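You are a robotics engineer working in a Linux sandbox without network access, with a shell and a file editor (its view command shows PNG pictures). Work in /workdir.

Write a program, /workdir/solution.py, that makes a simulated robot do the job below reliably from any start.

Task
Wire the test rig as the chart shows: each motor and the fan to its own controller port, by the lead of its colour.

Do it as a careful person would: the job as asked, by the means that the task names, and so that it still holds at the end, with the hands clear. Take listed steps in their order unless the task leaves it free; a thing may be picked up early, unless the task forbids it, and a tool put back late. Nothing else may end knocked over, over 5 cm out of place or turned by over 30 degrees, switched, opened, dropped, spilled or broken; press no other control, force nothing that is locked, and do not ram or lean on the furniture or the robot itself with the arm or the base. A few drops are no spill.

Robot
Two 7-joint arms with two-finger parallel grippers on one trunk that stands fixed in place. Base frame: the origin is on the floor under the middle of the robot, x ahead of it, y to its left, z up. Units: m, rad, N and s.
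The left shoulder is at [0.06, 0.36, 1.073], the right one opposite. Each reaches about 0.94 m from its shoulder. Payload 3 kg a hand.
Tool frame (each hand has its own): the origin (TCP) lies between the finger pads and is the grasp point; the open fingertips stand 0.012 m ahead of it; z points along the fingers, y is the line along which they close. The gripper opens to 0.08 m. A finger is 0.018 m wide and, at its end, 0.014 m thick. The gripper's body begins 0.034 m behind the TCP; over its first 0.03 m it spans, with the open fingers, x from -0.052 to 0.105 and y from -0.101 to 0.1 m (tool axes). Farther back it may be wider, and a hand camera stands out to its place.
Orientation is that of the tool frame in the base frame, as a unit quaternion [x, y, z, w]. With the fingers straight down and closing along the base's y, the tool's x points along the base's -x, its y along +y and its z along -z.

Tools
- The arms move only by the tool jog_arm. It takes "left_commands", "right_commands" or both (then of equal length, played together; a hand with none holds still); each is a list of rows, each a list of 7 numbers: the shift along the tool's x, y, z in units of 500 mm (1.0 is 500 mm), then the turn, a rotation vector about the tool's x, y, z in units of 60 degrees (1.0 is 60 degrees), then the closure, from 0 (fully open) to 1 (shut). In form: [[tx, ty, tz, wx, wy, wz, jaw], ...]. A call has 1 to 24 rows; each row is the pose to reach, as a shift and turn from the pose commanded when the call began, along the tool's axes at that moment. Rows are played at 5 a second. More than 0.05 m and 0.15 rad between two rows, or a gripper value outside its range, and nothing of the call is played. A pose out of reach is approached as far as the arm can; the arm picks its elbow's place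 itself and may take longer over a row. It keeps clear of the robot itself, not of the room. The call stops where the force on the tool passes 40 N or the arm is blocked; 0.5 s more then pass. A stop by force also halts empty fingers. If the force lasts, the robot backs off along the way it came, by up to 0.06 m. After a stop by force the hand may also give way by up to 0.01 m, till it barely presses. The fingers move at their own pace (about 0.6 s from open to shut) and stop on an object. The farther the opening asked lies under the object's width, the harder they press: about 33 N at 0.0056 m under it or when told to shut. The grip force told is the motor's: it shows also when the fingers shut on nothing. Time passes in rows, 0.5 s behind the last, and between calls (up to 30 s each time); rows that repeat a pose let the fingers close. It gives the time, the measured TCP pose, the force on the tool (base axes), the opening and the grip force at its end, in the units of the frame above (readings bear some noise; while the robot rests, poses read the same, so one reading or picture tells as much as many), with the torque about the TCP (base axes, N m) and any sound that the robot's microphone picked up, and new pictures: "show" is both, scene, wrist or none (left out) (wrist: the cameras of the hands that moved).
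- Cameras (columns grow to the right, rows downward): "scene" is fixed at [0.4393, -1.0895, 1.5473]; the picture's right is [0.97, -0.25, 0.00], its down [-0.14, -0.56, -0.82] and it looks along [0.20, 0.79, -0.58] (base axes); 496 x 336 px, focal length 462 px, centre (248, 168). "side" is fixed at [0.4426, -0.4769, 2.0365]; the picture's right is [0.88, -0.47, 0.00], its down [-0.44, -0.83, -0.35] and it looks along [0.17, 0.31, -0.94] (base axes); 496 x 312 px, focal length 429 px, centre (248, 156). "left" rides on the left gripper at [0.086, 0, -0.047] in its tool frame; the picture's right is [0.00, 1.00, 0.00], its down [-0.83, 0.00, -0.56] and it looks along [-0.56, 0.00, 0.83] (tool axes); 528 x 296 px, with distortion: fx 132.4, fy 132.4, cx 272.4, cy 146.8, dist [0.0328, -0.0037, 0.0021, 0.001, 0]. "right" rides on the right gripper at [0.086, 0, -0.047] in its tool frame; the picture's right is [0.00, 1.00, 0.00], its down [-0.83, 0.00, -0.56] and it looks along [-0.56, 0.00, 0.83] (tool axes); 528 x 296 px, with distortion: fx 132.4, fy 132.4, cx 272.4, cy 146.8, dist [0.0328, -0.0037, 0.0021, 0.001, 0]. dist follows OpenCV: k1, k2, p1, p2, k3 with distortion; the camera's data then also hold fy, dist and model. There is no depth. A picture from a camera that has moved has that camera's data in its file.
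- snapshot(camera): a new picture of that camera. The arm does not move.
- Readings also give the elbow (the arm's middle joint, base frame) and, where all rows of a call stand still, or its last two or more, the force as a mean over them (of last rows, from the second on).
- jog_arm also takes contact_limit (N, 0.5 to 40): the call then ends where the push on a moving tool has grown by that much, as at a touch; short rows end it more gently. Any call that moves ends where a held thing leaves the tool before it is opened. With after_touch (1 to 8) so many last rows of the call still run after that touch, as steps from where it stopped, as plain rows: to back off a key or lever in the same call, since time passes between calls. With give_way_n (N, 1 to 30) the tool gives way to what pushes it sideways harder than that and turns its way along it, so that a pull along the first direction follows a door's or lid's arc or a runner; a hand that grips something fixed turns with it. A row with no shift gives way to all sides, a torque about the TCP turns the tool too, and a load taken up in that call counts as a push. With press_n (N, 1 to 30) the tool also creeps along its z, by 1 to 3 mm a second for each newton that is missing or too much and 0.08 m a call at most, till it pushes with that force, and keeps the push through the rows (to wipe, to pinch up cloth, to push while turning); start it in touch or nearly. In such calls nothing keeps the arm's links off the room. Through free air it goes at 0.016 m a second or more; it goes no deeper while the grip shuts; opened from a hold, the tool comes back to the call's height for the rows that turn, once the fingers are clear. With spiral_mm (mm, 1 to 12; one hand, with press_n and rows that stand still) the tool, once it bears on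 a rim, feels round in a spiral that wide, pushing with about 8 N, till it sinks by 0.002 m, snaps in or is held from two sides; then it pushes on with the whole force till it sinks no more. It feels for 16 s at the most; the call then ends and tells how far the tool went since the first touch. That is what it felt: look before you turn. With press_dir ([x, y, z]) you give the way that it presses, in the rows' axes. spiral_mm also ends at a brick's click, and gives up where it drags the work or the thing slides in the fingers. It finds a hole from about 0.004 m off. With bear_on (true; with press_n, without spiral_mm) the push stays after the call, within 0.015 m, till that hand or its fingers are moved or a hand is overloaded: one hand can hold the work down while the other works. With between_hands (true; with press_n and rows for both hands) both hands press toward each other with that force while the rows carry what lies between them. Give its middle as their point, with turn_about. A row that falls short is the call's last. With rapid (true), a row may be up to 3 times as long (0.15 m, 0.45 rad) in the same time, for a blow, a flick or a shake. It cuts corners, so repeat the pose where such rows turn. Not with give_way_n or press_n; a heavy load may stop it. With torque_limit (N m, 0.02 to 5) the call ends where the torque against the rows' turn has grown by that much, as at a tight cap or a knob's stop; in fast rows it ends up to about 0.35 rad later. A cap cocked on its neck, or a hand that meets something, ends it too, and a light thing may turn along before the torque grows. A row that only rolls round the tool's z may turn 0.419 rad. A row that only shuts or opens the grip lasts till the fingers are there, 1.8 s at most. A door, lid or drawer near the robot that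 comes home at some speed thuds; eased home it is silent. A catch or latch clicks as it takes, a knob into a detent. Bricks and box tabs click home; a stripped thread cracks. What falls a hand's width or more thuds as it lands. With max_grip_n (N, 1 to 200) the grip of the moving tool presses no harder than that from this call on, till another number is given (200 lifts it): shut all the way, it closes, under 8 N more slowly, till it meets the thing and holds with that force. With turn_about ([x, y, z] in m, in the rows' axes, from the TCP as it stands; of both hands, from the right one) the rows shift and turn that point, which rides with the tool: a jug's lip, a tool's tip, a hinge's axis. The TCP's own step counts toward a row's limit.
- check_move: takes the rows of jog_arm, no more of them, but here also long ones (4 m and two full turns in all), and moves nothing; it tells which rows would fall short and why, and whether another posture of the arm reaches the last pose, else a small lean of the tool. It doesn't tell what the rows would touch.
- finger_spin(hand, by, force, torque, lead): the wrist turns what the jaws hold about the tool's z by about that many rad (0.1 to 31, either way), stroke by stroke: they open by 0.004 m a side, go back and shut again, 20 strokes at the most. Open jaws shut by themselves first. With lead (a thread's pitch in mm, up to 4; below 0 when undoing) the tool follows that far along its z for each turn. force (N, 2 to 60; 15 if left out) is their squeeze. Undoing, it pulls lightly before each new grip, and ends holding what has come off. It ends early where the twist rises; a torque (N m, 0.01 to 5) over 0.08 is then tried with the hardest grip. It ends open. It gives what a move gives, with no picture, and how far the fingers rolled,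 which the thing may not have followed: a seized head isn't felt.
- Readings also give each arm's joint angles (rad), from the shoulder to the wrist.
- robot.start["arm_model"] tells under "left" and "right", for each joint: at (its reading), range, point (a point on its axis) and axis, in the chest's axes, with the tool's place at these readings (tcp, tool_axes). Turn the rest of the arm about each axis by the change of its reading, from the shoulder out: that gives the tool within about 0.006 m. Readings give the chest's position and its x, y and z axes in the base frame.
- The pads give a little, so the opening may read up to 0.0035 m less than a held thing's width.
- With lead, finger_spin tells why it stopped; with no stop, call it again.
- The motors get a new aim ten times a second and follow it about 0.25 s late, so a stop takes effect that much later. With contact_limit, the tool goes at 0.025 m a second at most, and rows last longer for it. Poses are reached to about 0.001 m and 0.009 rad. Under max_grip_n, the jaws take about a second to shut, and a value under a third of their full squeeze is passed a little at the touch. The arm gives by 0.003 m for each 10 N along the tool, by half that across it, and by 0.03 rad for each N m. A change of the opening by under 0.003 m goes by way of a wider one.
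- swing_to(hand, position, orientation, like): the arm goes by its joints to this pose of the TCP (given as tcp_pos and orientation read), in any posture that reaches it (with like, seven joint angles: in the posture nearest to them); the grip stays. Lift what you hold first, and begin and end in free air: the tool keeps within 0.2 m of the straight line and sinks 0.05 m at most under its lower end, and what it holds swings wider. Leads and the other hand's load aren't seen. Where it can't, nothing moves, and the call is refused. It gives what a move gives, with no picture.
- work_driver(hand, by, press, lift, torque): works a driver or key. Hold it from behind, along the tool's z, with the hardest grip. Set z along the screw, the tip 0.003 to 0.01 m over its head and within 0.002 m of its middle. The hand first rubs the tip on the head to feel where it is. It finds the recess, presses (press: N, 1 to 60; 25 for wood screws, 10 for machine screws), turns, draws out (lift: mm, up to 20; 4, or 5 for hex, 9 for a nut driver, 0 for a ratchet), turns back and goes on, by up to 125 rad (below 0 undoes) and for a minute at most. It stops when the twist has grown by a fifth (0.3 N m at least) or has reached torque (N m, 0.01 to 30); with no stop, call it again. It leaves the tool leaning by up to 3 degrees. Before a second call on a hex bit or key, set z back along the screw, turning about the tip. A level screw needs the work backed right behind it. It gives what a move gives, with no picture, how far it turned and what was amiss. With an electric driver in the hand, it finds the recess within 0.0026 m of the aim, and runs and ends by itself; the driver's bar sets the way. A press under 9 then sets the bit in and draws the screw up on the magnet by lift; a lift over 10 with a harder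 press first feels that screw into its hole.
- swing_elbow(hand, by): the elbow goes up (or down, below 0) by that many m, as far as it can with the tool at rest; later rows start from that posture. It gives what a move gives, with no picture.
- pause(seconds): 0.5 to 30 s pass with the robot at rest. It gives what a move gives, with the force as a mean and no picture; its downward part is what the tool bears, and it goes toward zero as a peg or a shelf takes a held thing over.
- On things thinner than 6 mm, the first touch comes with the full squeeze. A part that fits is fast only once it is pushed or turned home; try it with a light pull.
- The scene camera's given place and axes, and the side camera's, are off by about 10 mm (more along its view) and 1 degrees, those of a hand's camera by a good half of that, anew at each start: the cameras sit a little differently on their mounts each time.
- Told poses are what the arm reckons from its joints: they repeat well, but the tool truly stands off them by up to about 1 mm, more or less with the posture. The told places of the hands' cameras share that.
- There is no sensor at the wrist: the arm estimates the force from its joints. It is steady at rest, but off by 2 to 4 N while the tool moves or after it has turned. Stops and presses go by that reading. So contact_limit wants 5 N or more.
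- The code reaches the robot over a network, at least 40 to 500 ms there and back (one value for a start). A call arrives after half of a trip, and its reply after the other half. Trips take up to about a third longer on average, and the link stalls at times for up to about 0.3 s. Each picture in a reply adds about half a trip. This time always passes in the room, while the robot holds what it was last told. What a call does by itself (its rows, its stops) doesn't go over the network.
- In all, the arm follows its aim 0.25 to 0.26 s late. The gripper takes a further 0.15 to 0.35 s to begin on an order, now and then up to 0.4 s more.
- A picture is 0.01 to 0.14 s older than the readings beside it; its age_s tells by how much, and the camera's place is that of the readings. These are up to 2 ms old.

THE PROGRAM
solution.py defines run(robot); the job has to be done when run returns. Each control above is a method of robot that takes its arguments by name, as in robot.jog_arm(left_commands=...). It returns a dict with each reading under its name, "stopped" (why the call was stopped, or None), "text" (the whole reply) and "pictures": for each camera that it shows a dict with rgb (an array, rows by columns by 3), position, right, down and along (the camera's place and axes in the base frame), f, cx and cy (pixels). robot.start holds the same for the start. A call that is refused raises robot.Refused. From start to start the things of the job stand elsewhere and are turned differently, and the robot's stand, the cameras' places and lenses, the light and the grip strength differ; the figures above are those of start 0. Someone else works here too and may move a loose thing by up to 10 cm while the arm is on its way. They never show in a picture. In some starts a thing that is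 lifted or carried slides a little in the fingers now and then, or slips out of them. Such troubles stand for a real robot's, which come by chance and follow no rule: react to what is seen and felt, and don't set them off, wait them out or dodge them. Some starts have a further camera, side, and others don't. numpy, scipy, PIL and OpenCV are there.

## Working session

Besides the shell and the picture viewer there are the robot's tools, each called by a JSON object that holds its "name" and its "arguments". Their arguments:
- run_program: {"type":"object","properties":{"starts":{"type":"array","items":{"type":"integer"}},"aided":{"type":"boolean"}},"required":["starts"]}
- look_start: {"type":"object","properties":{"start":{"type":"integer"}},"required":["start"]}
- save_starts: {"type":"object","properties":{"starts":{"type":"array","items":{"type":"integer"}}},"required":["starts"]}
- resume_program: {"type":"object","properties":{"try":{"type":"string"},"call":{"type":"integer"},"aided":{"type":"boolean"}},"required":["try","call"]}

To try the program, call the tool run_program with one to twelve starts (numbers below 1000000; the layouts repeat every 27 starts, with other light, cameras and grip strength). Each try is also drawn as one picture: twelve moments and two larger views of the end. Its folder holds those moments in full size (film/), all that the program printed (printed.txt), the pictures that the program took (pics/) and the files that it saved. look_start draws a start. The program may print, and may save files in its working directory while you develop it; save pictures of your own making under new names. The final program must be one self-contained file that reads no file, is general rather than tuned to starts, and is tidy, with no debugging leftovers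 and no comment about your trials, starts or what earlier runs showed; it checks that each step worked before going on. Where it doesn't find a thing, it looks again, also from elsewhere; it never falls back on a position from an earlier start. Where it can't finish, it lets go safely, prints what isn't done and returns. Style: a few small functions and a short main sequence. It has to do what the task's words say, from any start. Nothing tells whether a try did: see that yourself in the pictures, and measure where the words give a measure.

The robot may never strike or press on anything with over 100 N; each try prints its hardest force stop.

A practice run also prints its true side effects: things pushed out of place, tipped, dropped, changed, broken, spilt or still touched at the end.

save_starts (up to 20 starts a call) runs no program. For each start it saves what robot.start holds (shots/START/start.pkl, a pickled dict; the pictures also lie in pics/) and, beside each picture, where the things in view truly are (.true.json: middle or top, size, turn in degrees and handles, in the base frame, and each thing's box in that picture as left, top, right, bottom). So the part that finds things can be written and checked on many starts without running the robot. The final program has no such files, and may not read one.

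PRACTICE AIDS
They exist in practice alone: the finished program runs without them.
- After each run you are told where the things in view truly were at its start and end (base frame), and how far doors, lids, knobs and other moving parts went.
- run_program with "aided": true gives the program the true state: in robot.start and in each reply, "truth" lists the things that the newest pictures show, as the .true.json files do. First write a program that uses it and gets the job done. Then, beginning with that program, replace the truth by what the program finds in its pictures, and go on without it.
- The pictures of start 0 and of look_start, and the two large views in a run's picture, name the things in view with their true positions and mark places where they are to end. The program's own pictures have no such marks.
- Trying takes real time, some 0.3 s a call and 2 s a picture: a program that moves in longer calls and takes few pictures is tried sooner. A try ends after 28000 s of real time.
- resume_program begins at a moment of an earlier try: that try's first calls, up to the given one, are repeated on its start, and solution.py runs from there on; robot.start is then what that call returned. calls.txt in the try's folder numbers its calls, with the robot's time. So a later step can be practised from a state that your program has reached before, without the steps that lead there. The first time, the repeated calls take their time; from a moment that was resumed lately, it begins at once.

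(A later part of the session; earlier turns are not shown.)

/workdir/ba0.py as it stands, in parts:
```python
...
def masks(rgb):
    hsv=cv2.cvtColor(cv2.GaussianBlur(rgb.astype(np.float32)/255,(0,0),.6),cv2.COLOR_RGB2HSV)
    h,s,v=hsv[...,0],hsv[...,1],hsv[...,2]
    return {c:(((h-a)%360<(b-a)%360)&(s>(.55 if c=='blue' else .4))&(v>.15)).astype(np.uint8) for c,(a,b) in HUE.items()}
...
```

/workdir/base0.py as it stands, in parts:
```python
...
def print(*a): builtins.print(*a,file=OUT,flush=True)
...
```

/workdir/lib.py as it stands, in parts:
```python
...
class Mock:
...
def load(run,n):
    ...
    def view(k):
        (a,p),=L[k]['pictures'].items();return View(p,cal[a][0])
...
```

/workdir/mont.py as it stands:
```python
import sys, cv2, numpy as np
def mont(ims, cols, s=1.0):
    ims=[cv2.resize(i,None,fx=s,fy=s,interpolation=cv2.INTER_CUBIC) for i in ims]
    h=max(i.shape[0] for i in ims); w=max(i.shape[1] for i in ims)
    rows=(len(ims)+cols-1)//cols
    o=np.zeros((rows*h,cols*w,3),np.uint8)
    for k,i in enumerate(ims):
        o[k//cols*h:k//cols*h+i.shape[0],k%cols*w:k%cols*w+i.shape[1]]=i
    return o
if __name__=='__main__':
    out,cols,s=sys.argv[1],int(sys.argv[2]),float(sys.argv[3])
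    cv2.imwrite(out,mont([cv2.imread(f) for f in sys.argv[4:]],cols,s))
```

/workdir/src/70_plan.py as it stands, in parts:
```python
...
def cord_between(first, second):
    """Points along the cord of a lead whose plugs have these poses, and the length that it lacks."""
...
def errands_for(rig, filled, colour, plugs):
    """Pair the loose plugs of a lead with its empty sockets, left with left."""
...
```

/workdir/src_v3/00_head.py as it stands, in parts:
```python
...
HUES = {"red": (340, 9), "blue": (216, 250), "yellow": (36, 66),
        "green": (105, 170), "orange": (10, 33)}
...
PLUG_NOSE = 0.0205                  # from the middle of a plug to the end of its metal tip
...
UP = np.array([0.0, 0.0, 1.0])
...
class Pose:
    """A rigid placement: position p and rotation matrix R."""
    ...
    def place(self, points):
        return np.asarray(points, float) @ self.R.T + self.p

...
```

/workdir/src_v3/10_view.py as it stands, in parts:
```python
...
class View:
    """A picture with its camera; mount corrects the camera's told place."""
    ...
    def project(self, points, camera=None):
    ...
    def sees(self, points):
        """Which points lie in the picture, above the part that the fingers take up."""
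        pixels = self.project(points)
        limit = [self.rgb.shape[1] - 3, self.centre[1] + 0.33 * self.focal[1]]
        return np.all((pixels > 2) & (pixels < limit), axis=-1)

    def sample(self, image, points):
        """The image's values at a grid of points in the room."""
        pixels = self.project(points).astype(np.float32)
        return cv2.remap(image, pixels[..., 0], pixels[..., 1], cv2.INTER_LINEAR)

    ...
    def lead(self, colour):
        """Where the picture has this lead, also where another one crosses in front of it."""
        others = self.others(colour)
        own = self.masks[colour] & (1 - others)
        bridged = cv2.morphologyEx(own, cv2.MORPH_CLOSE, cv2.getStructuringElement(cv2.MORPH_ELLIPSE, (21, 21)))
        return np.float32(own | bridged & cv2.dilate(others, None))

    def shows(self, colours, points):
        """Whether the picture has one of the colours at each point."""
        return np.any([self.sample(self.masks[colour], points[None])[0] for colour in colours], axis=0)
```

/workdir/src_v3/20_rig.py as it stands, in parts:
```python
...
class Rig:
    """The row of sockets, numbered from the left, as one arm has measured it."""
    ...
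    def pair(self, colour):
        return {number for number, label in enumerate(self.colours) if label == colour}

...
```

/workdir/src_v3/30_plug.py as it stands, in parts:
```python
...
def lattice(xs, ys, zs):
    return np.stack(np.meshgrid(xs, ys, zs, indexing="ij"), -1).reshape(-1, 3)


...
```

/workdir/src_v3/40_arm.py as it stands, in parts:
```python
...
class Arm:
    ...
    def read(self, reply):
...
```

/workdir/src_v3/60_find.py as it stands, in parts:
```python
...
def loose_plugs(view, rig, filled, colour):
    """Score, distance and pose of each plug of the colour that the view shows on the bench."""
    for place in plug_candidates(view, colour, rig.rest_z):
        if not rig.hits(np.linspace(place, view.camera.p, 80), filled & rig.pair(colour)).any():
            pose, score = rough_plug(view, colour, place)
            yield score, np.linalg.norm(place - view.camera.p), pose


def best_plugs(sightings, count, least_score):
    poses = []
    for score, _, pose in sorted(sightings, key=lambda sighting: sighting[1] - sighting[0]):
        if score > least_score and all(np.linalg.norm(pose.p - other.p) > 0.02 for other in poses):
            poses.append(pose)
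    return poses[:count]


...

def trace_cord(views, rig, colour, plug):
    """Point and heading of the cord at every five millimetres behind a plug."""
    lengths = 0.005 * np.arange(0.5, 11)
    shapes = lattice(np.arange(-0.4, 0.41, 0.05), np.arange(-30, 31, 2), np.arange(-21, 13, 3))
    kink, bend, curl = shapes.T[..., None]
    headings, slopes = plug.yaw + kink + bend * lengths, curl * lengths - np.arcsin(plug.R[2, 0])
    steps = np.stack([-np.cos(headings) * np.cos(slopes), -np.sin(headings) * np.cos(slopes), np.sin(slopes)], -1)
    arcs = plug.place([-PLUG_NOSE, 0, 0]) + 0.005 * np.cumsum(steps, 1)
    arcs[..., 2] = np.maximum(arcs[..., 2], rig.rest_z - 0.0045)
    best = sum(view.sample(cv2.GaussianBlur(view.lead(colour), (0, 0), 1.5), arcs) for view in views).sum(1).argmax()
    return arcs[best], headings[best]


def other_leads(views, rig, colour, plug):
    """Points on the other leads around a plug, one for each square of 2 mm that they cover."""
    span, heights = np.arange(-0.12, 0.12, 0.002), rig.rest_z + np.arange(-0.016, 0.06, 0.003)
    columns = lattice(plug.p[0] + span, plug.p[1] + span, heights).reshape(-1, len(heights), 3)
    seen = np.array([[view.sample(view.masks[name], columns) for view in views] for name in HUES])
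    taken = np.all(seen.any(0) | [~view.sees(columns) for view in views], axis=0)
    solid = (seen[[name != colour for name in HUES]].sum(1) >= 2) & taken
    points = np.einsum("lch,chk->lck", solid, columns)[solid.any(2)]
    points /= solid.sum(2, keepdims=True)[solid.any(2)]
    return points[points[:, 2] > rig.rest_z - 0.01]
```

View /workdir/v/b.png

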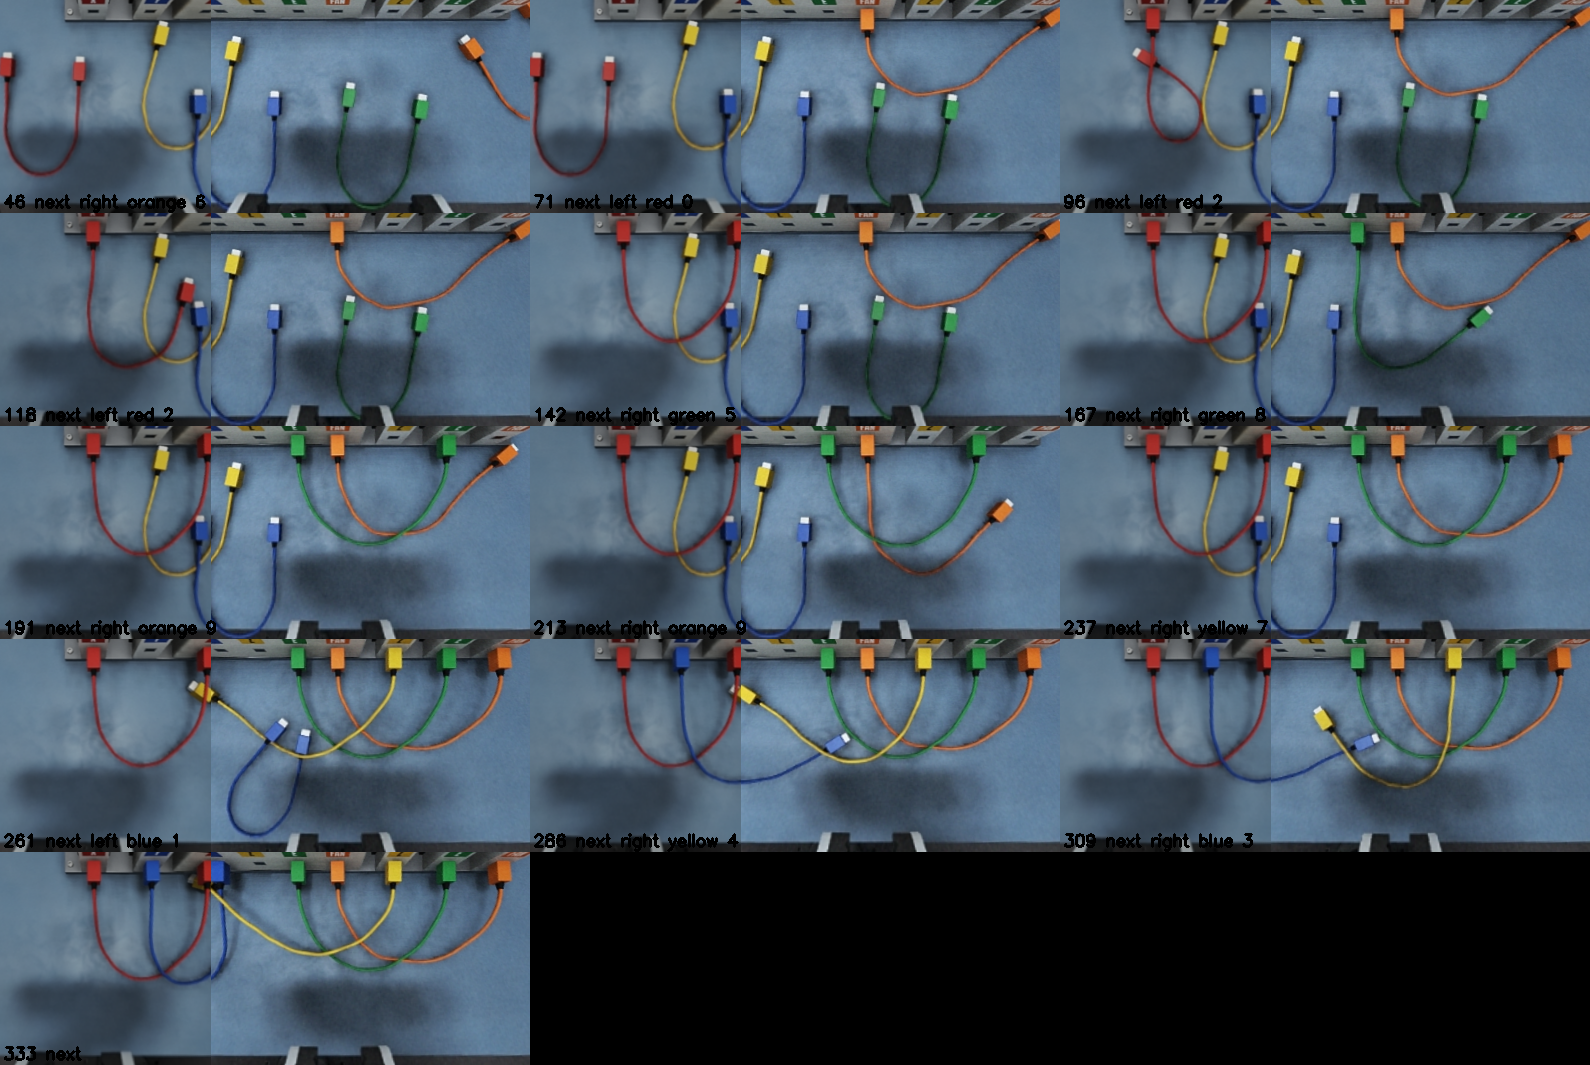

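View /workdir/v/a.png

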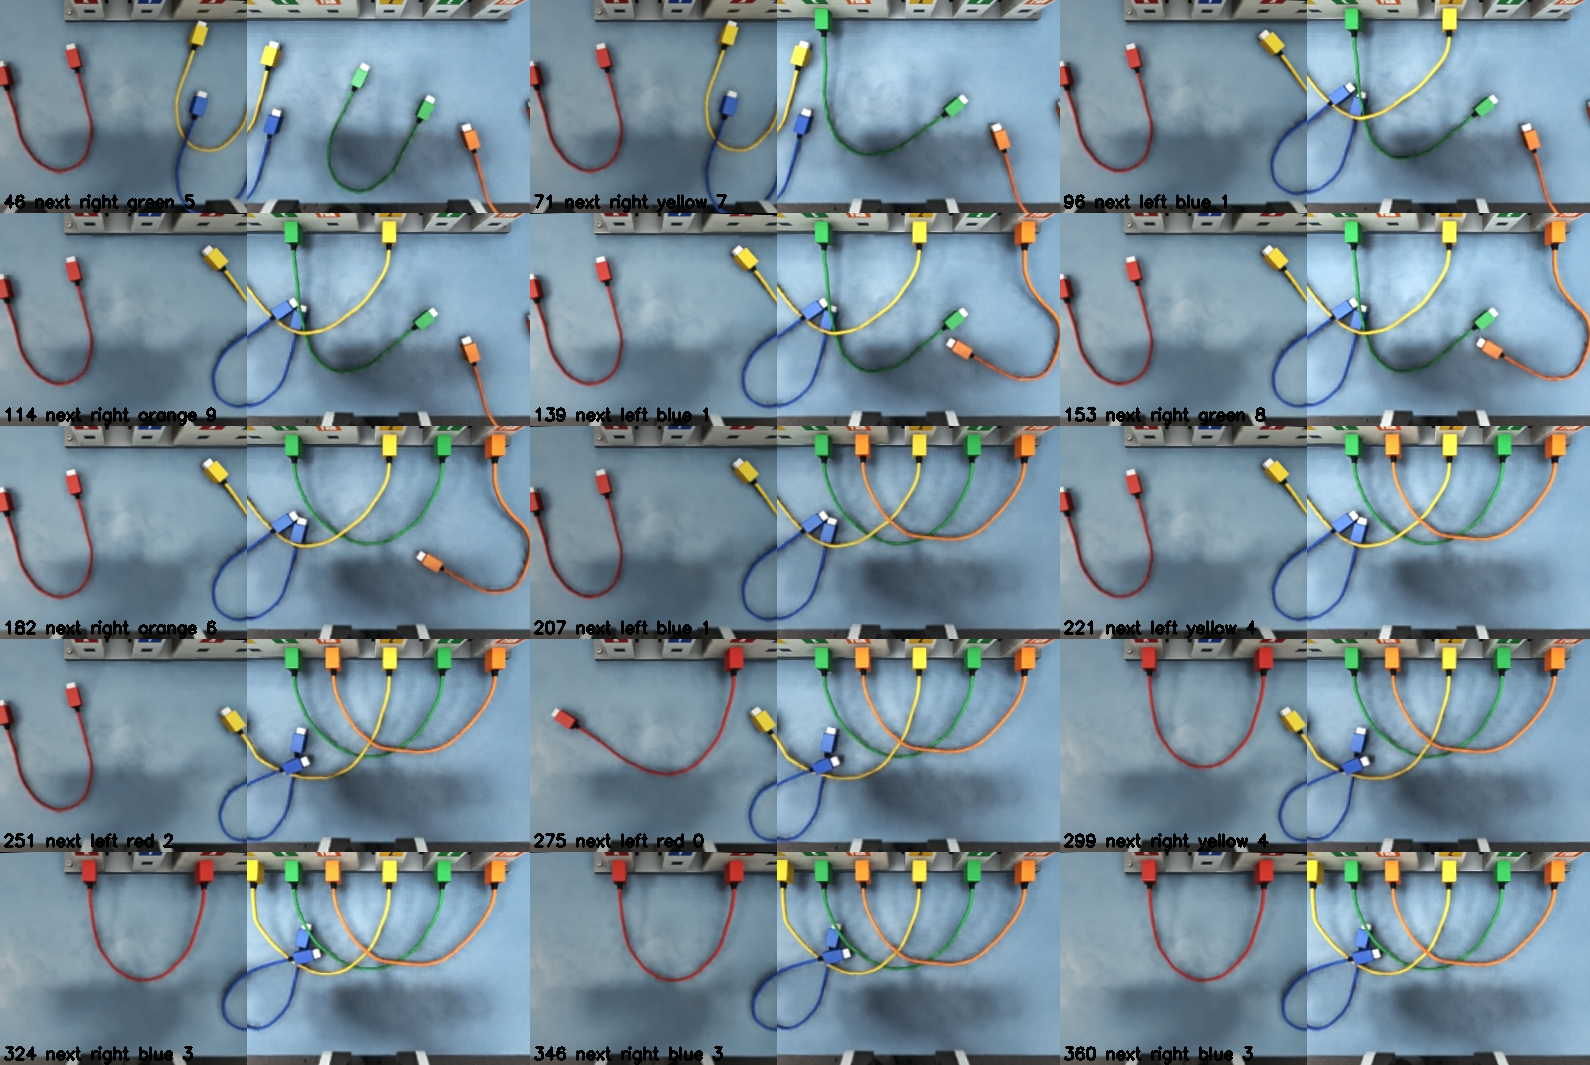

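```bash
cd /workdir && cat mkinit.py; ls runs | tr '\n' ' '; du -sh runs; df -h . | tail -1; which gcc g++ cc; python -c "import mujoco" 
```

```text
import pickle,glob,re,os
out=pickle.load(open('init.pkl','rb')) if os.path.exists('init.pkl') else {}
for r in sorted(glob.glob('runs/0*'))[::-1]:
    s=int(r.split('start')[1])%27
    if s in out or r<'runs/007' or not os.path.exists(r+'/dbg.pkl'):continue
    D=pickle.load(open(r+'/dbg.pkl','rb'));m=re.search(r'\[(\d+)\] LOOK filled \[\]',open(r+'/out.txt').read())
    if 'cal' not in D or not m: continue
    L=pickle.load(open(r+'/log.pkl','rb'));n=int(m[1])
    out[s]=dict(cal=D['cal'],pics=[(a,p) for d in L[n-3:n+1] for a,p in d['pictures'].items()],start={k:v for k,v in L[0].items() if k!='pictures'})
pickle.dump(out,open('init.pkl','wb'));print(sorted(out))
003_start0 004_start0 004_start10 004_start13 004_start8 005_start0 006_start3 007_start0 007_start10 007_start3 007_start7 008_start10 008_start13 008_start7 009_start1 009_start11 009_start13 009_start14 009_start15 009_start19 009_start21 009_start26 009_start3 009_start5 009_start7 009_start9 010_start1 010_start12 010_start14 010_start15 010_start19 010_start2 010_start26 010_start3 010_start4 010_start5 010_start6 010_start9 011_start16 011_start17 011_start18 011_start20 011_start22 011_start23 011_start24 011_start25 011_start34 011_start35 011_start37 011_start38 3.1G	runs
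/dev/vda        252G  5.1G   77G   7% /which: no gcc in (/usr/local/sbin:/usr/local/bin:/usr/sbin:/usr/bin:/sbin:/bin)
which: no g++ in (/usr/local/sbin:/usr/local/bin:/usr/sbin:/usr/bin:/sbin:/bin)
which: no cc in (/usr/local/sbin:/usr/local/bin:/usr/sbin:/usr/bin:/sbin:/bin)
```

View /workdir/start0/pics/000_side.png

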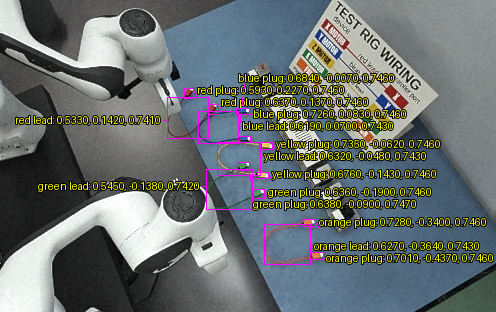

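```bash
cd /workdir && python -c "import mujoco;print(mujoco.__version__)"; python mkinit.py && cat > t_lay2.py <<'E'
exec(open('lib.py').read())
I=pickle.load(open('init.pkl','rb'));ims=[]
C=dict(red=(0,0,255),blue=(255,0,0),yellow=(0,255,255),green=(0,160,0),orange=(0,128,255))
for s,o in sorted(I.items()):
    V=[View(p,o['cal'][a][0]) for a,p in o['pics']]
    m,p,R,cols,along=o['cal']['left'][:5];rig=Rig(Pose(p,R),list(zip(cols,along)))
    y0=rig.seats[4].p[1]+.40;k=640;ys=y0-np.arange(530)/k
    g=lattice(.80-np.arange(165)/k,ys,[.744]).reshape(165,530,3)
    A=[(v.sample(v.rgb,g)[...,::-1]*255).astype(np.uint8) for v in V];c=(ys>0).sum();im=np.hstack([A[0][:,:c],A[1][:,c:]]);cv2.putText(im,str(s),(3,160),0,.7,(255,255,255),2)
    for col in HUES:
        a,b=rig.pair(col)
        for q in cord_between(rig.seats[a],rig.seats[b])[0][::2]:cv2.circle(im,(int((y0-q[1])*k),int((.8-q[0])*k)),1,C[col],-1)
    ims.append(im)
cv2.imwrite('v/a.png',mont(ims,3))
E
python t_lay2.py
```

```text
3.10.0
[0, 1, 2, 3, 4, 5, 6, 7, 8, 9, 10, 11, 12, 13, 14, 15, 16, 17, 18, 19, 20, 21, 22, 23, 24, 25, 26]
```

View /workdir/v/a.png

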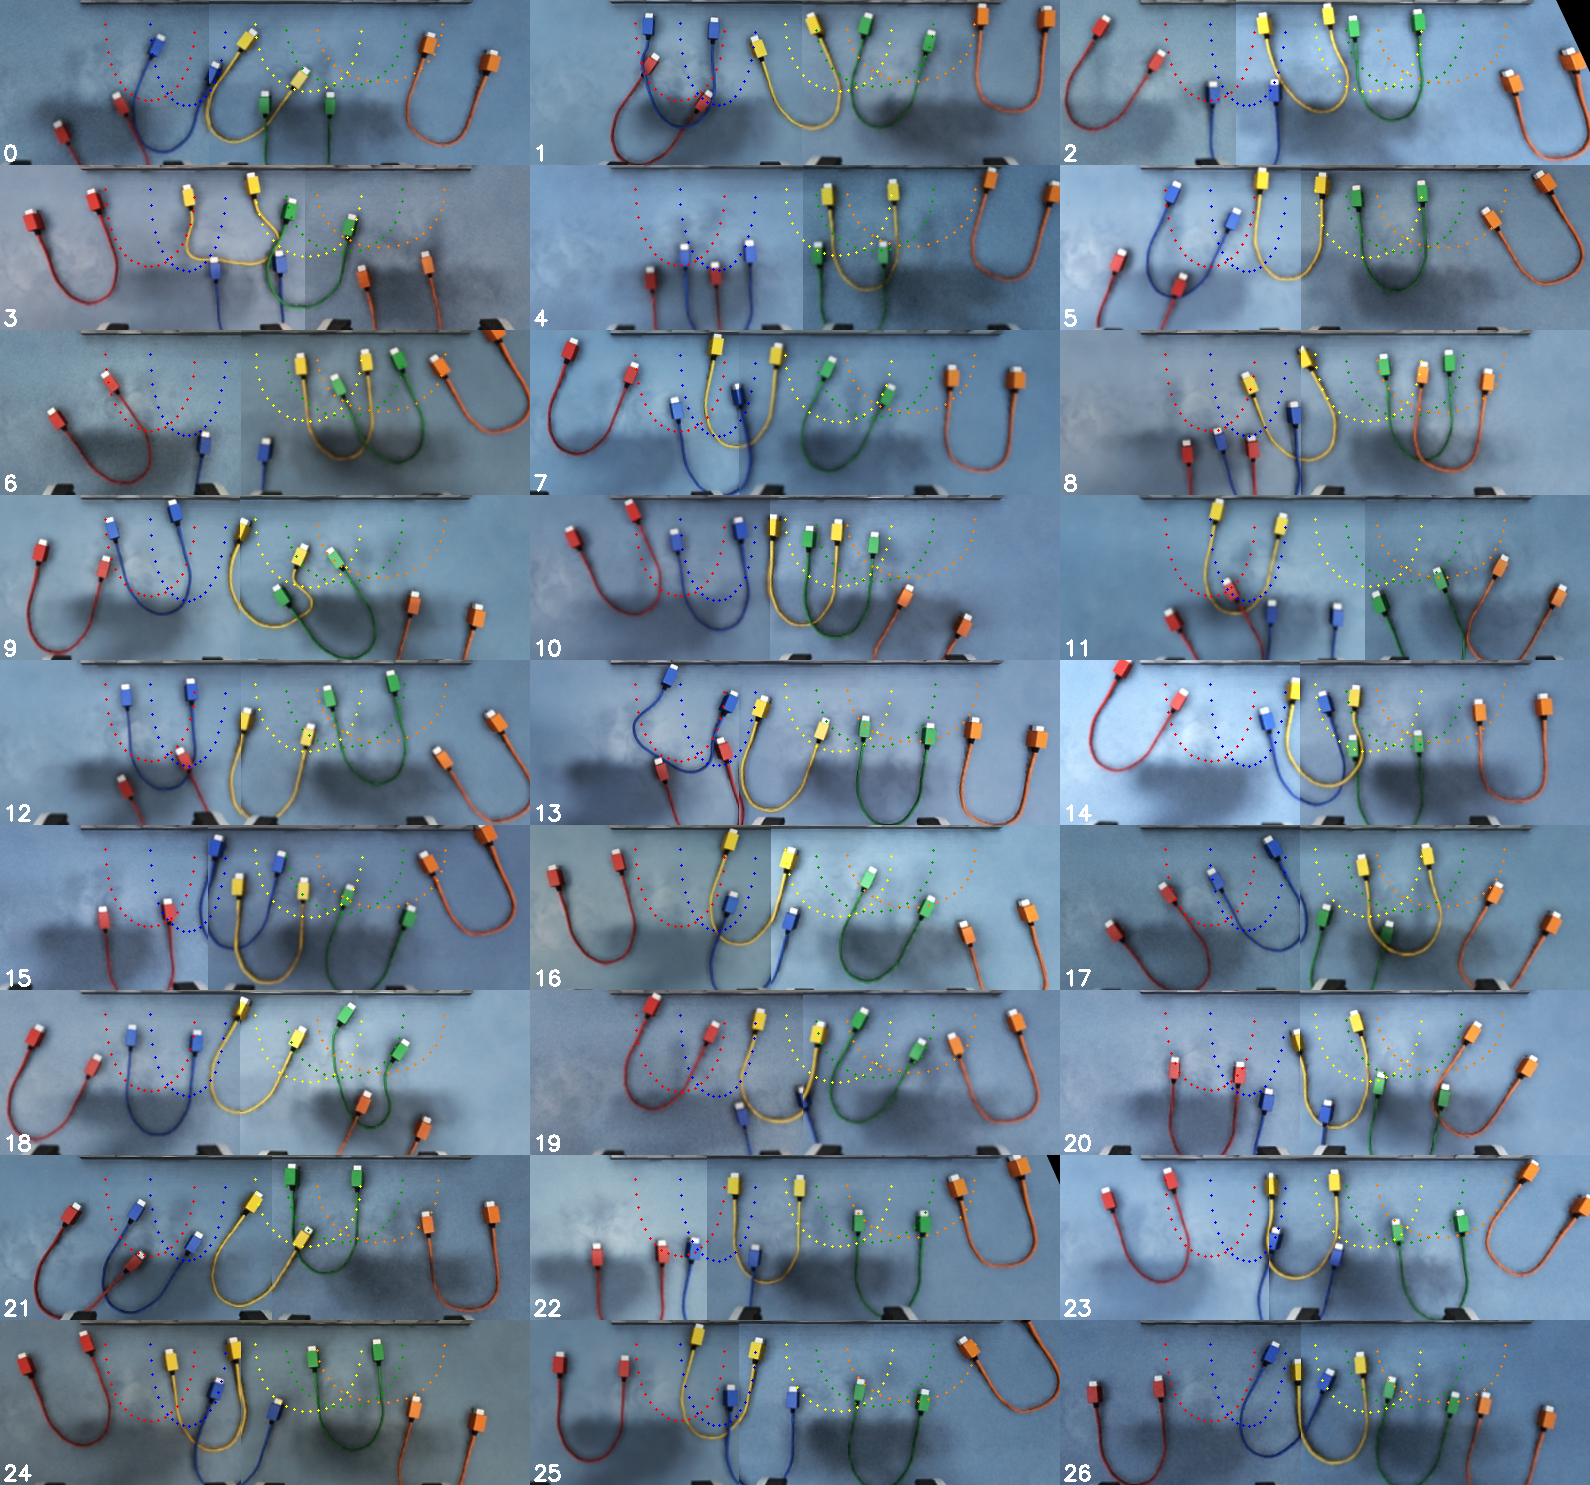

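```bash
cd /workdir && cp -r src src_v3b && python - <<'E'
s=open('src/60_find.py').read()
a=s.index('def trace_cord');b=s.index('def other_leads')
s=s[:a]+'''def trace_lead(views, rig, colour, plug):
    """Points at every five millimetres from a plug's nose back along its cord, as far as that is seen."""
    images = [cv2.GaussianBlur(view.lead(colour), (0, 0), 1.2) for view in views]
    _, sideways, upward = lattice([0], np.linspace(-0.24, 0.24, 7), [-0.1, 0, 0.1]).T[..., None]
    paths, scores = plug.place(lattice(np.linspace(0.02, -0.02, 9), [0], [0]))[None], np.zeros((1, 1))
    for _ in range(30):
        ahead = (paths[:, -1:] - paths[:, -2:-1]) / 0.005
        ways = ahead + sideways * np.cross(UP, ahead) + upward * UP
        points = paths[:, -1:] + 0.005 * ways / np.linalg.norm(ways, axis=2, keepdims=True)
        points[..., 2] = np.maximum(points[..., 2], rig.rest_z - 0.0045)
        gains = np.mean([view.sample(image, points) * view.sees(points) for view, image in zip(views, images)], 0)
        totals = scores[:, -1:] + gains - (2 * sideways ** 2 + 3 * upward ** 2).T - 4 * (points[..., 2] - rig.rest_z)
        kept, step = np.divmod(np.argsort(-totals.ravel())[:400], len(sideways))
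        paths = np.concatenate([paths[kept], points[kept, step, None]], 1)
        scores = np.c_[scores[kept], totals[kept, step] - 0.15]
    return paths[0, :9 + scores[0].argmax()]


def lying_over(views, colour, trace):
    """For each other colour, the distances along a trace (one a millimetre) at which it hides the lead."""
    points = np.linspace(trace[:-1], trace[1:], 5, endpoint=False, axis=1).reshape(-1, 3)
    votes = {other: sum(view.sees(points) * (view.shows([other], points) - 0.45) for view in views)
             for other in HUES if other != colour}
    return {other: 0.001 * np.flatnonzero(vote > 0) for other, vote in votes.items()}


'''+s[b:]
open('src/60_find.py','w').write(s)
E
cat > t_trace.py <<'E'
exec(open('lib.py').read())
I=pickle.load(open('init.pkl','rb'));ims=[]
sel=[int(x) for x in sys.argv[1:]] or sorted(I)
for s in sel:
    o=I[s]
    V=[View(p,o['cal'][a][0]) for a,p in o['pics']]
    m,p,R,cols,along=o['cal']['left'][:5];rig=Rig(Pose(p,R),list(zip(cols,along)))
    y0=rig.seats[4].p[1]+.40;k=640;ys=y0-np.arange(530)/k
    g=lattice(.80-np.arange(165)/k,ys,[.743]).reshape(165,530,3)
    A=[(v.sample(v.rgb,g)[...,::-1]*255).astype(np.uint8) for v in V];c=(ys>0).sum();im=np.hstack([A[0][:,:c],A[1][:,c:]]);cv2.putText(im,str(s),(3,160),0,.7,(255,255,255),2)
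    txt=''
    for col in HUES:
        P=best_plugs([x for v in V for x in loose_plugs(v,rig,set(),col)],2,1.2)
        for e in errands_for(rig,set(),col,P):
            v=min(V,key=lambda v:np.linalg.norm(v.camera.p-e.plug.p))
            T=trace_lead([v],rig,col,e.plug)
            for q in T[::2]:cv2.circle(im,(int((y0-q[1])*k+.5),int((.8-q[0])*k+.5)),1,(255,255,255),-1)
            for c,d in lying_over([v],col,T).items():
                if len(d):txt+=f' {col[0]}{e.socket}<{c[0]}:{len(d)}@{d.mean()*1e3:.0f}'
    print(s,txt);ims.append(im)
cv2.imwrite('v/a.png',mont(ims,3))
E
time python t_trace.py
```

```text
0  y7<g:2@112 o9<r:5@174
1  r0<b:7@35 r2<b:3@67 o9<r:1@49
2 
3  b3<g:5@82 o6<r:4@100
4  o6<r:3@103
5 
6 
7  o9<r:1@48
8  y4<b:3@165 o6<r:1@37 o9<r:7@127
9 
10  o9<r:2@40
11  r2<o:3@56 y7<o:11@171 o9<r:2@103
12  b3<r:4@148
13 
14  b3<y:5@147 g5<y:13@50 o9<r:1@143
15  b3<y:7@178 o9<r:2@34
16 
17  g8<y:8@38
18 
19  b3<y:6@16 o6<r:5@39
20  o6<r:2@112 o6<y:4@166 o9<r:2@92
21  b1<r:5@161 g5<y:14@130 o6<r:7@93
22  o9<r:2@106
23  b1<y:8@54 o9<r:8@143
24  y4<o:1@154
25  y7<b:1@161
26  b3<y:5@113
real	0m22.090s
user	0m21.495s
sys	0m0.896s
```

View /workdir/v/a.png

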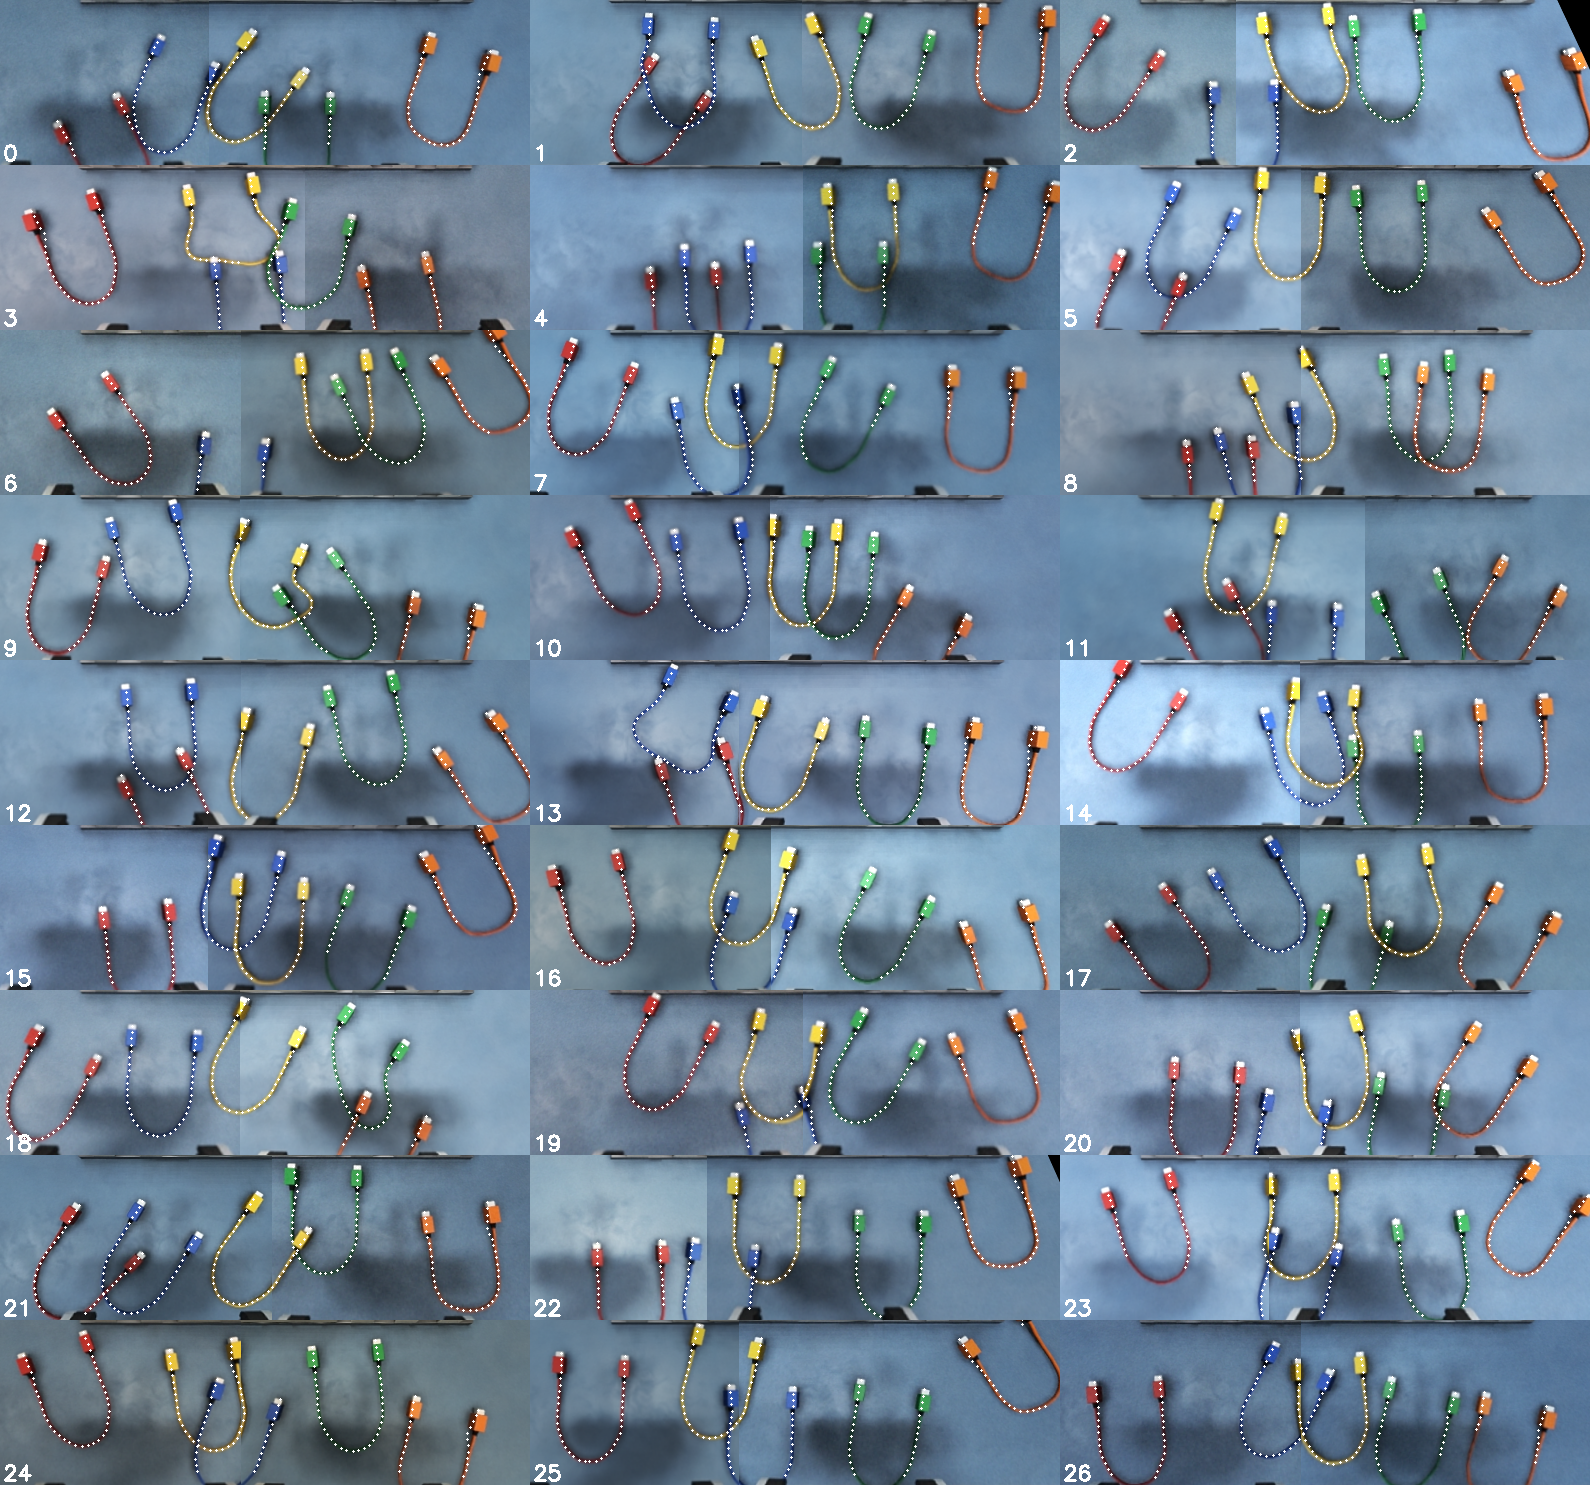

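```bash
cd /workdir && python - <<'E'
s=open('src/60_find.py').read()
a=s.index('def trace_lead');b=s.index('def other_leads')
s=s[:a]+'''def trace_lead(views, rig, colour, plug):
    """A point for each millimetre from a plug's nose back along its cord, as far as that is seen."""
    images = [cv2.GaussianBlur(np.maximum(view.lead(colour), view.masks[colour]), (0, 0), 1.2) for view in views]
    _, sideways, upward = lattice([0], np.linspace(-0.24, 0.24, 7), [-0.1, 0, 0.1]).T[..., None]
    paths, scores = plug.place(lattice(np.linspace(0.02, -0.02, 9), [0], [0]))[None], np.zeros((1, 1))
    for _ in range(32):
        ahead = (paths[:, -1:] - paths[:, -2:-1]) / 0.005
        ways = ahead + sideways * np.cross(UP, ahead) + upward * UP
        points = paths[:, -1:] + 0.005 * ways / np.linalg.norm(ways, axis=2, keepdims=True)
        points[..., 2] = np.maximum(points[..., 2], rig.rest_z - 0.0045)
        weights = [view.sees(points) / np.sum((points - view.camera.p) ** 2, axis=2) for view in views]
        gains = sum(w * view.sample(image, points) for w, view, image in zip(weights, views, images))
        totals = (scores[:, -1:] + gains / (sum(weights) + 1e-6) - 0.12
                  - (2 * sideways ** 2 + 3 * upward ** 2).T - 4 * (points[..., 2] - rig.rest_z))
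        kept, way = np.divmod(np.argsort(-totals.ravel())[:400], len(sideways))
        paths = np.concatenate([paths[kept], points[kept, way, None]], 1)
        scores = np.c_[scores[kept], totals[kept, way]]
    path = paths[0, :9 + scores[0].argmax()]
    return np.linspace(path[:-1], path[1:], 5, endpoint=False, axis=1).reshape(-1, 3)


def lies_on(views, upper, lower):
    """Whether two traced leads cross and it is the first that keeps its colour there."""
    def crossing_of(first, second):
        gaps = np.linalg.norm(first[:, None] - second, axis=2)
        return gaps.min(), np.unravel_index(gaps.argmin(), gaps.shape)

    place = upper[crossing_of(upper, lower)[1][0]]
    view = min(views, key=lambda view: np.linalg.norm(view.camera.p - place) - view.sees(place))
    gap, indices = crossing_of(view.project(upper), view.project(lower))
    changes = []
    for trace, k in zip((upper, lower), indices):
        rgb = view.sample(view.rgb, trace[None])[0]
        tints = rgb - rgb.mean(1, keepdims=True)
        own = [np.median(tints[max(k - 20, 0):k + 20], axis=0)] + [0] * int(k < 2000 * PLUG_NOSE)
        changes.append(min(np.linalg.norm(tints[k] - tint) for tint in own))
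    DBG['x'] = gap, indices, changes  # DBG
    return gap < 1 and changes[0] < changes[1]


'''+s[b:]
open('src/60_find.py','w').write(s)
s=open('t_trace.py').read()
a=s.index("    txt=''");b=s.index("    print(s,txt)")
s=s[:a]+'''    txt='';E=[]
    for col in HUES:
        P=best_plugs([x for v in V for x in loose_plugs(v,rig,set(),col)],2,1.2)
        for e in errands_for(rig,set(),col,P):
            e.trace=T=trace_lead(V,rig,col,e.plug);E.append(e)
            for q in T[::10]:cv2.circle(im,(int((y0-q[1])*k+.5),int((.8-q[0])*k+.5)),1,(255,255,255),-1)
    for e in E:
        for f in E:
            if e.colour!=f.colour and lies_on(V,e.trace,f.trace):
                g_,i_,c_=DBG['x'];t=f'{e.colour[0]}{e.socket}>{f.colour[0]}{f.socket}';txt+=f' {t}({c_[0]:.2f} {c_[1]:.2f})'
                q=e.trace[i_[0]];v=min(V,key=lambda v:np.linalg.norm(v.camera.p-q));x=cv2.getRectSubPix(v.rgb,(29,29),tuple(np.rint(v.project(q)).tolist()))
                x=cv2.resize((x[...,::-1]*255).astype(np.uint8),None,fx=5,fy=5,interpolation=cv2.INTER_CUBIC);cv2.putText(x,f'{s} {t}',(2,14),0,.5,(255,255,255),1);X.append(x)
'''+s[b:]
s=s.replace("ims=[]","ims=[];X=[]")+"cv2.imwrite('v/b.png',mont(X,10))\n"
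open('t_trace.py','w').write(s)
E
time python t_trace.py
```

```text
0  g5>y7(0.05 0.12)
1  b1>r0(0.02 0.22) b3>r2(0.02 0.20)
2 
3  b1>y4(0.03 0.22) g5>b3(0.03 0.20) g5>y7(0.02 0.23)
4  g8>y7(0.04 0.05)
5 
6  g5>y7(0.06 0.10)
7  b3>y7(0.10 0.19)
8  b3>y4(0.05 0.39)
9  y7>g5(0.05 0.06)
10  g5>y7(0.09 0.12)
11  r2>y7(0.08 0.12)
12  b3>r2(0.05 0.11)
13 
14  y7>b3(0.01 0.41) y7>g5(0.01 0.24)
15  y4>b3(0.01 0.37)
16  b1>y4(0.06 0.28)
17  y4>g8(0.02 0.22)
18  o6>g5(0.02 0.24) o6>g8(0.02 0.22)
19  y7>b3(0.01 0.27)
20  b3>y4(0.12 0.22) g8>o6(0.06 0.17)
21  r2>b1(0.01 0.32) g5>y7(0.14 0.14)
22  b3>y4(0.03 0.23)
23  y4>b1(0.02 0.36)
24  b1>y4(0.06 0.27)
25  b1>y7(0.02 0.34)
26  y4>b3(0.01 0.40)
real	0m34.368s
user	0m33.603s
sys	0m1.074s
```

View /workdir/v/b.png

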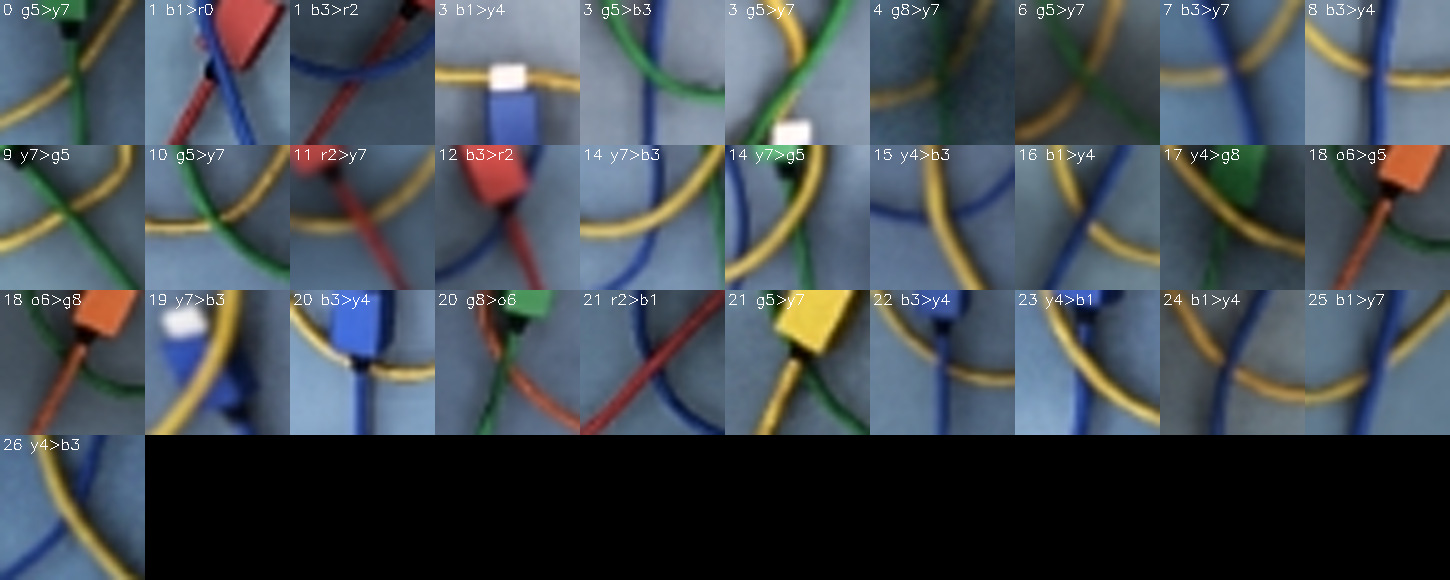

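```bash
cd /workdir && python - <<'E'
s=open('src/60_find.py').read()
a=s.index("        own = [np.median");b=s.index("    DBG['x']")
s=s[:a]+'''        own = np.median(tints[max(k - 20, 0):k + 20], axis=0)
        shades = [[1]] if k > 46 else [[1], [0.5], [0]]         # a plug's tip and boot have no colour
        changes.append(np.linalg.norm(tints[k] - shades * own, axis=1).min() * np.linalg.norm(own))
'''+s[b:]
open('src/60_find.py','w').write(s)
E
sed -i 's/{c_\[0\]:.2f} {c_\[1\]:.2f}/{c_[1]\/c_[0]:.1f}/' t_trace.py; python t_trace.py | tr '\n' ';'; python t_trace.py 4 5 8 13 11 19 >/dev/null
```

```text
0  g5>y7(3.7);1  b1>r0(7.6) b3>r2(6.1);2 ;3  b1>y4(6.6) g5>b3(7.7) g5>y7(15.6);4  y7>g8(1.1);5 ;6  g5>y7(2.7);7  y7>b3(1.0);8  b3>y4(8.4);9  y7>g5(1.5);10  g5>y7(1.9);11  r2>y7(1.4);12  b3>r2(2.1);13 ;14  y7>b3(30.1) y7>g5(7.1);15  y4>b3(45.1);16  b1>y4(5.3);17  y4>g8(3.6);18  o6>g5(3.5) o6>g8(2.9);19  y7>b3(5.6);20  b3>y4(13.3) g8>o6(5.6);21  r2>b1(15.9) y7>g5(4.8);22  b3>y4(5.6);23  y4>b1(8.3);24  b1>y4(8.3);25  b1>y7(19.0);26  y4>b3(49.8);
```

View /workdir/v/a.png

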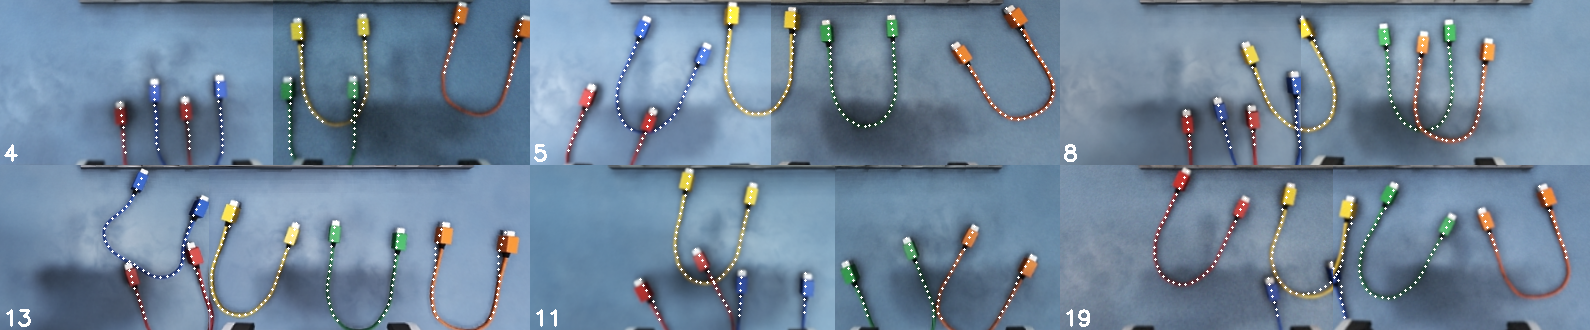

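```bash
cd /workdir && python - <<'E'
s=open('src/60_find.py').read()
a=s.index("def lies_on");b=s.index("def other_leads")
s=s[:a]+'''def nearest_pair(first, second):
    """The least distance between two rows of points, and where in each row it is."""
    gaps = np.linalg.norm(first[:, None] - second, axis=2)
    return gaps.min(), np.unravel_index(gaps.argmin(), gaps.shape)


def lies_on(views, upper, lower):
    """Whether two traced leads cross, with more of the first one's colour showing there."""
    place = upper[nearest_pair(upper, lower)[1][0]]
    view = min(views, key=lambda view: np.linalg.norm(view.camera.p - place) - view.sees(place))
    gap, indices = nearest_pair(view.project(upper), view.project(lower))
    bench = np.median(cv2.getRectSubPix(view.rgb, (25, 25), view.project(place)), axis=(0, 1))
    seen, looks = [], []
    for trace, k in zip((upper, lower), indices):
        rgb = view.sample(view.rgb, trace[None])[0] - bench
        seen.append(rgb[k])
        looks.append(1 - bench if k < 8 else np.median(rgb[8:33], axis=0) if k < 33
                     else -0.6 * bench if k < 44 else np.median(rgb[k - 14:k + 22], axis=0))
    shares = np.linalg.lstsq(np.r_[np.transpose(looks), [[0.03, -0.03]]], np.r_[np.mean(seen, 0), 0], rcond=None)[0]
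    DBG['x'] = gap, indices, shares  # DBG
    return gap < 1 and shares[0] > shares[1]


'''+s[b:]
s=s.replace("paths[0, :9 + scores","paths[0, :12 + scores")
open('src/60_find.py','w').write(s)
E
sed -i 's/{c_\[1\]\/c_\[0\]:.1f}/{c_[0]:.2f} {c_[1]:.2f}/' t_trace.py; python t_trace.py | tr '\n' ';'
```

```text
0  g5>y7(1.34 0.16);1  b1>r0(0.89 0.15) b3>r2(0.90 0.13);2 ;3  b1>y4(0.91 0.11) b3>y7(0.84 0.39) g5>b3(0.88 0.19) g5>y7(0.91 0.20);4  g8>y7(0.80 0.44);5  r2>b3(0.64 0.60);6  g5>y7(0.97 0.49);7  b3>y7(1.06 0.52);8  b3>y4(1.09 0.27) o6>g5(0.70 0.41) o6>g8(0.93 0.11);9  g5>y7(1.27 0.29);10  g5>y7(0.85 0.49);11  r2>y7(1.01 0.28) b1>r2(0.85 0.13);12  r2>b3(1.10 -0.17);13 ;14  y7>b3(0.95 -0.11) y7>g5(0.93 0.24);15  y4>b3(1.02 0.41);16  b1>y4(1.16 0.31);17  y4>g8(1.13 -0.11);18  o6>g5(1.06 0.09) o6>g8(1.02 0.21);19  y7>b3(1.03 0.32);20  b3>y4(1.32 -0.38) g8>o6(0.79 0.30);21  r2>b1(0.95 -0.12) y7>g5(0.87 -0.72);22  b3>y4(1.17 0.35);23  y4>b1(0.99 -0.23);24  b1>y4(1.08 0.31);25  b1>y7(1.04 0.11);26  y4>b3(0.92 -0.37);
```

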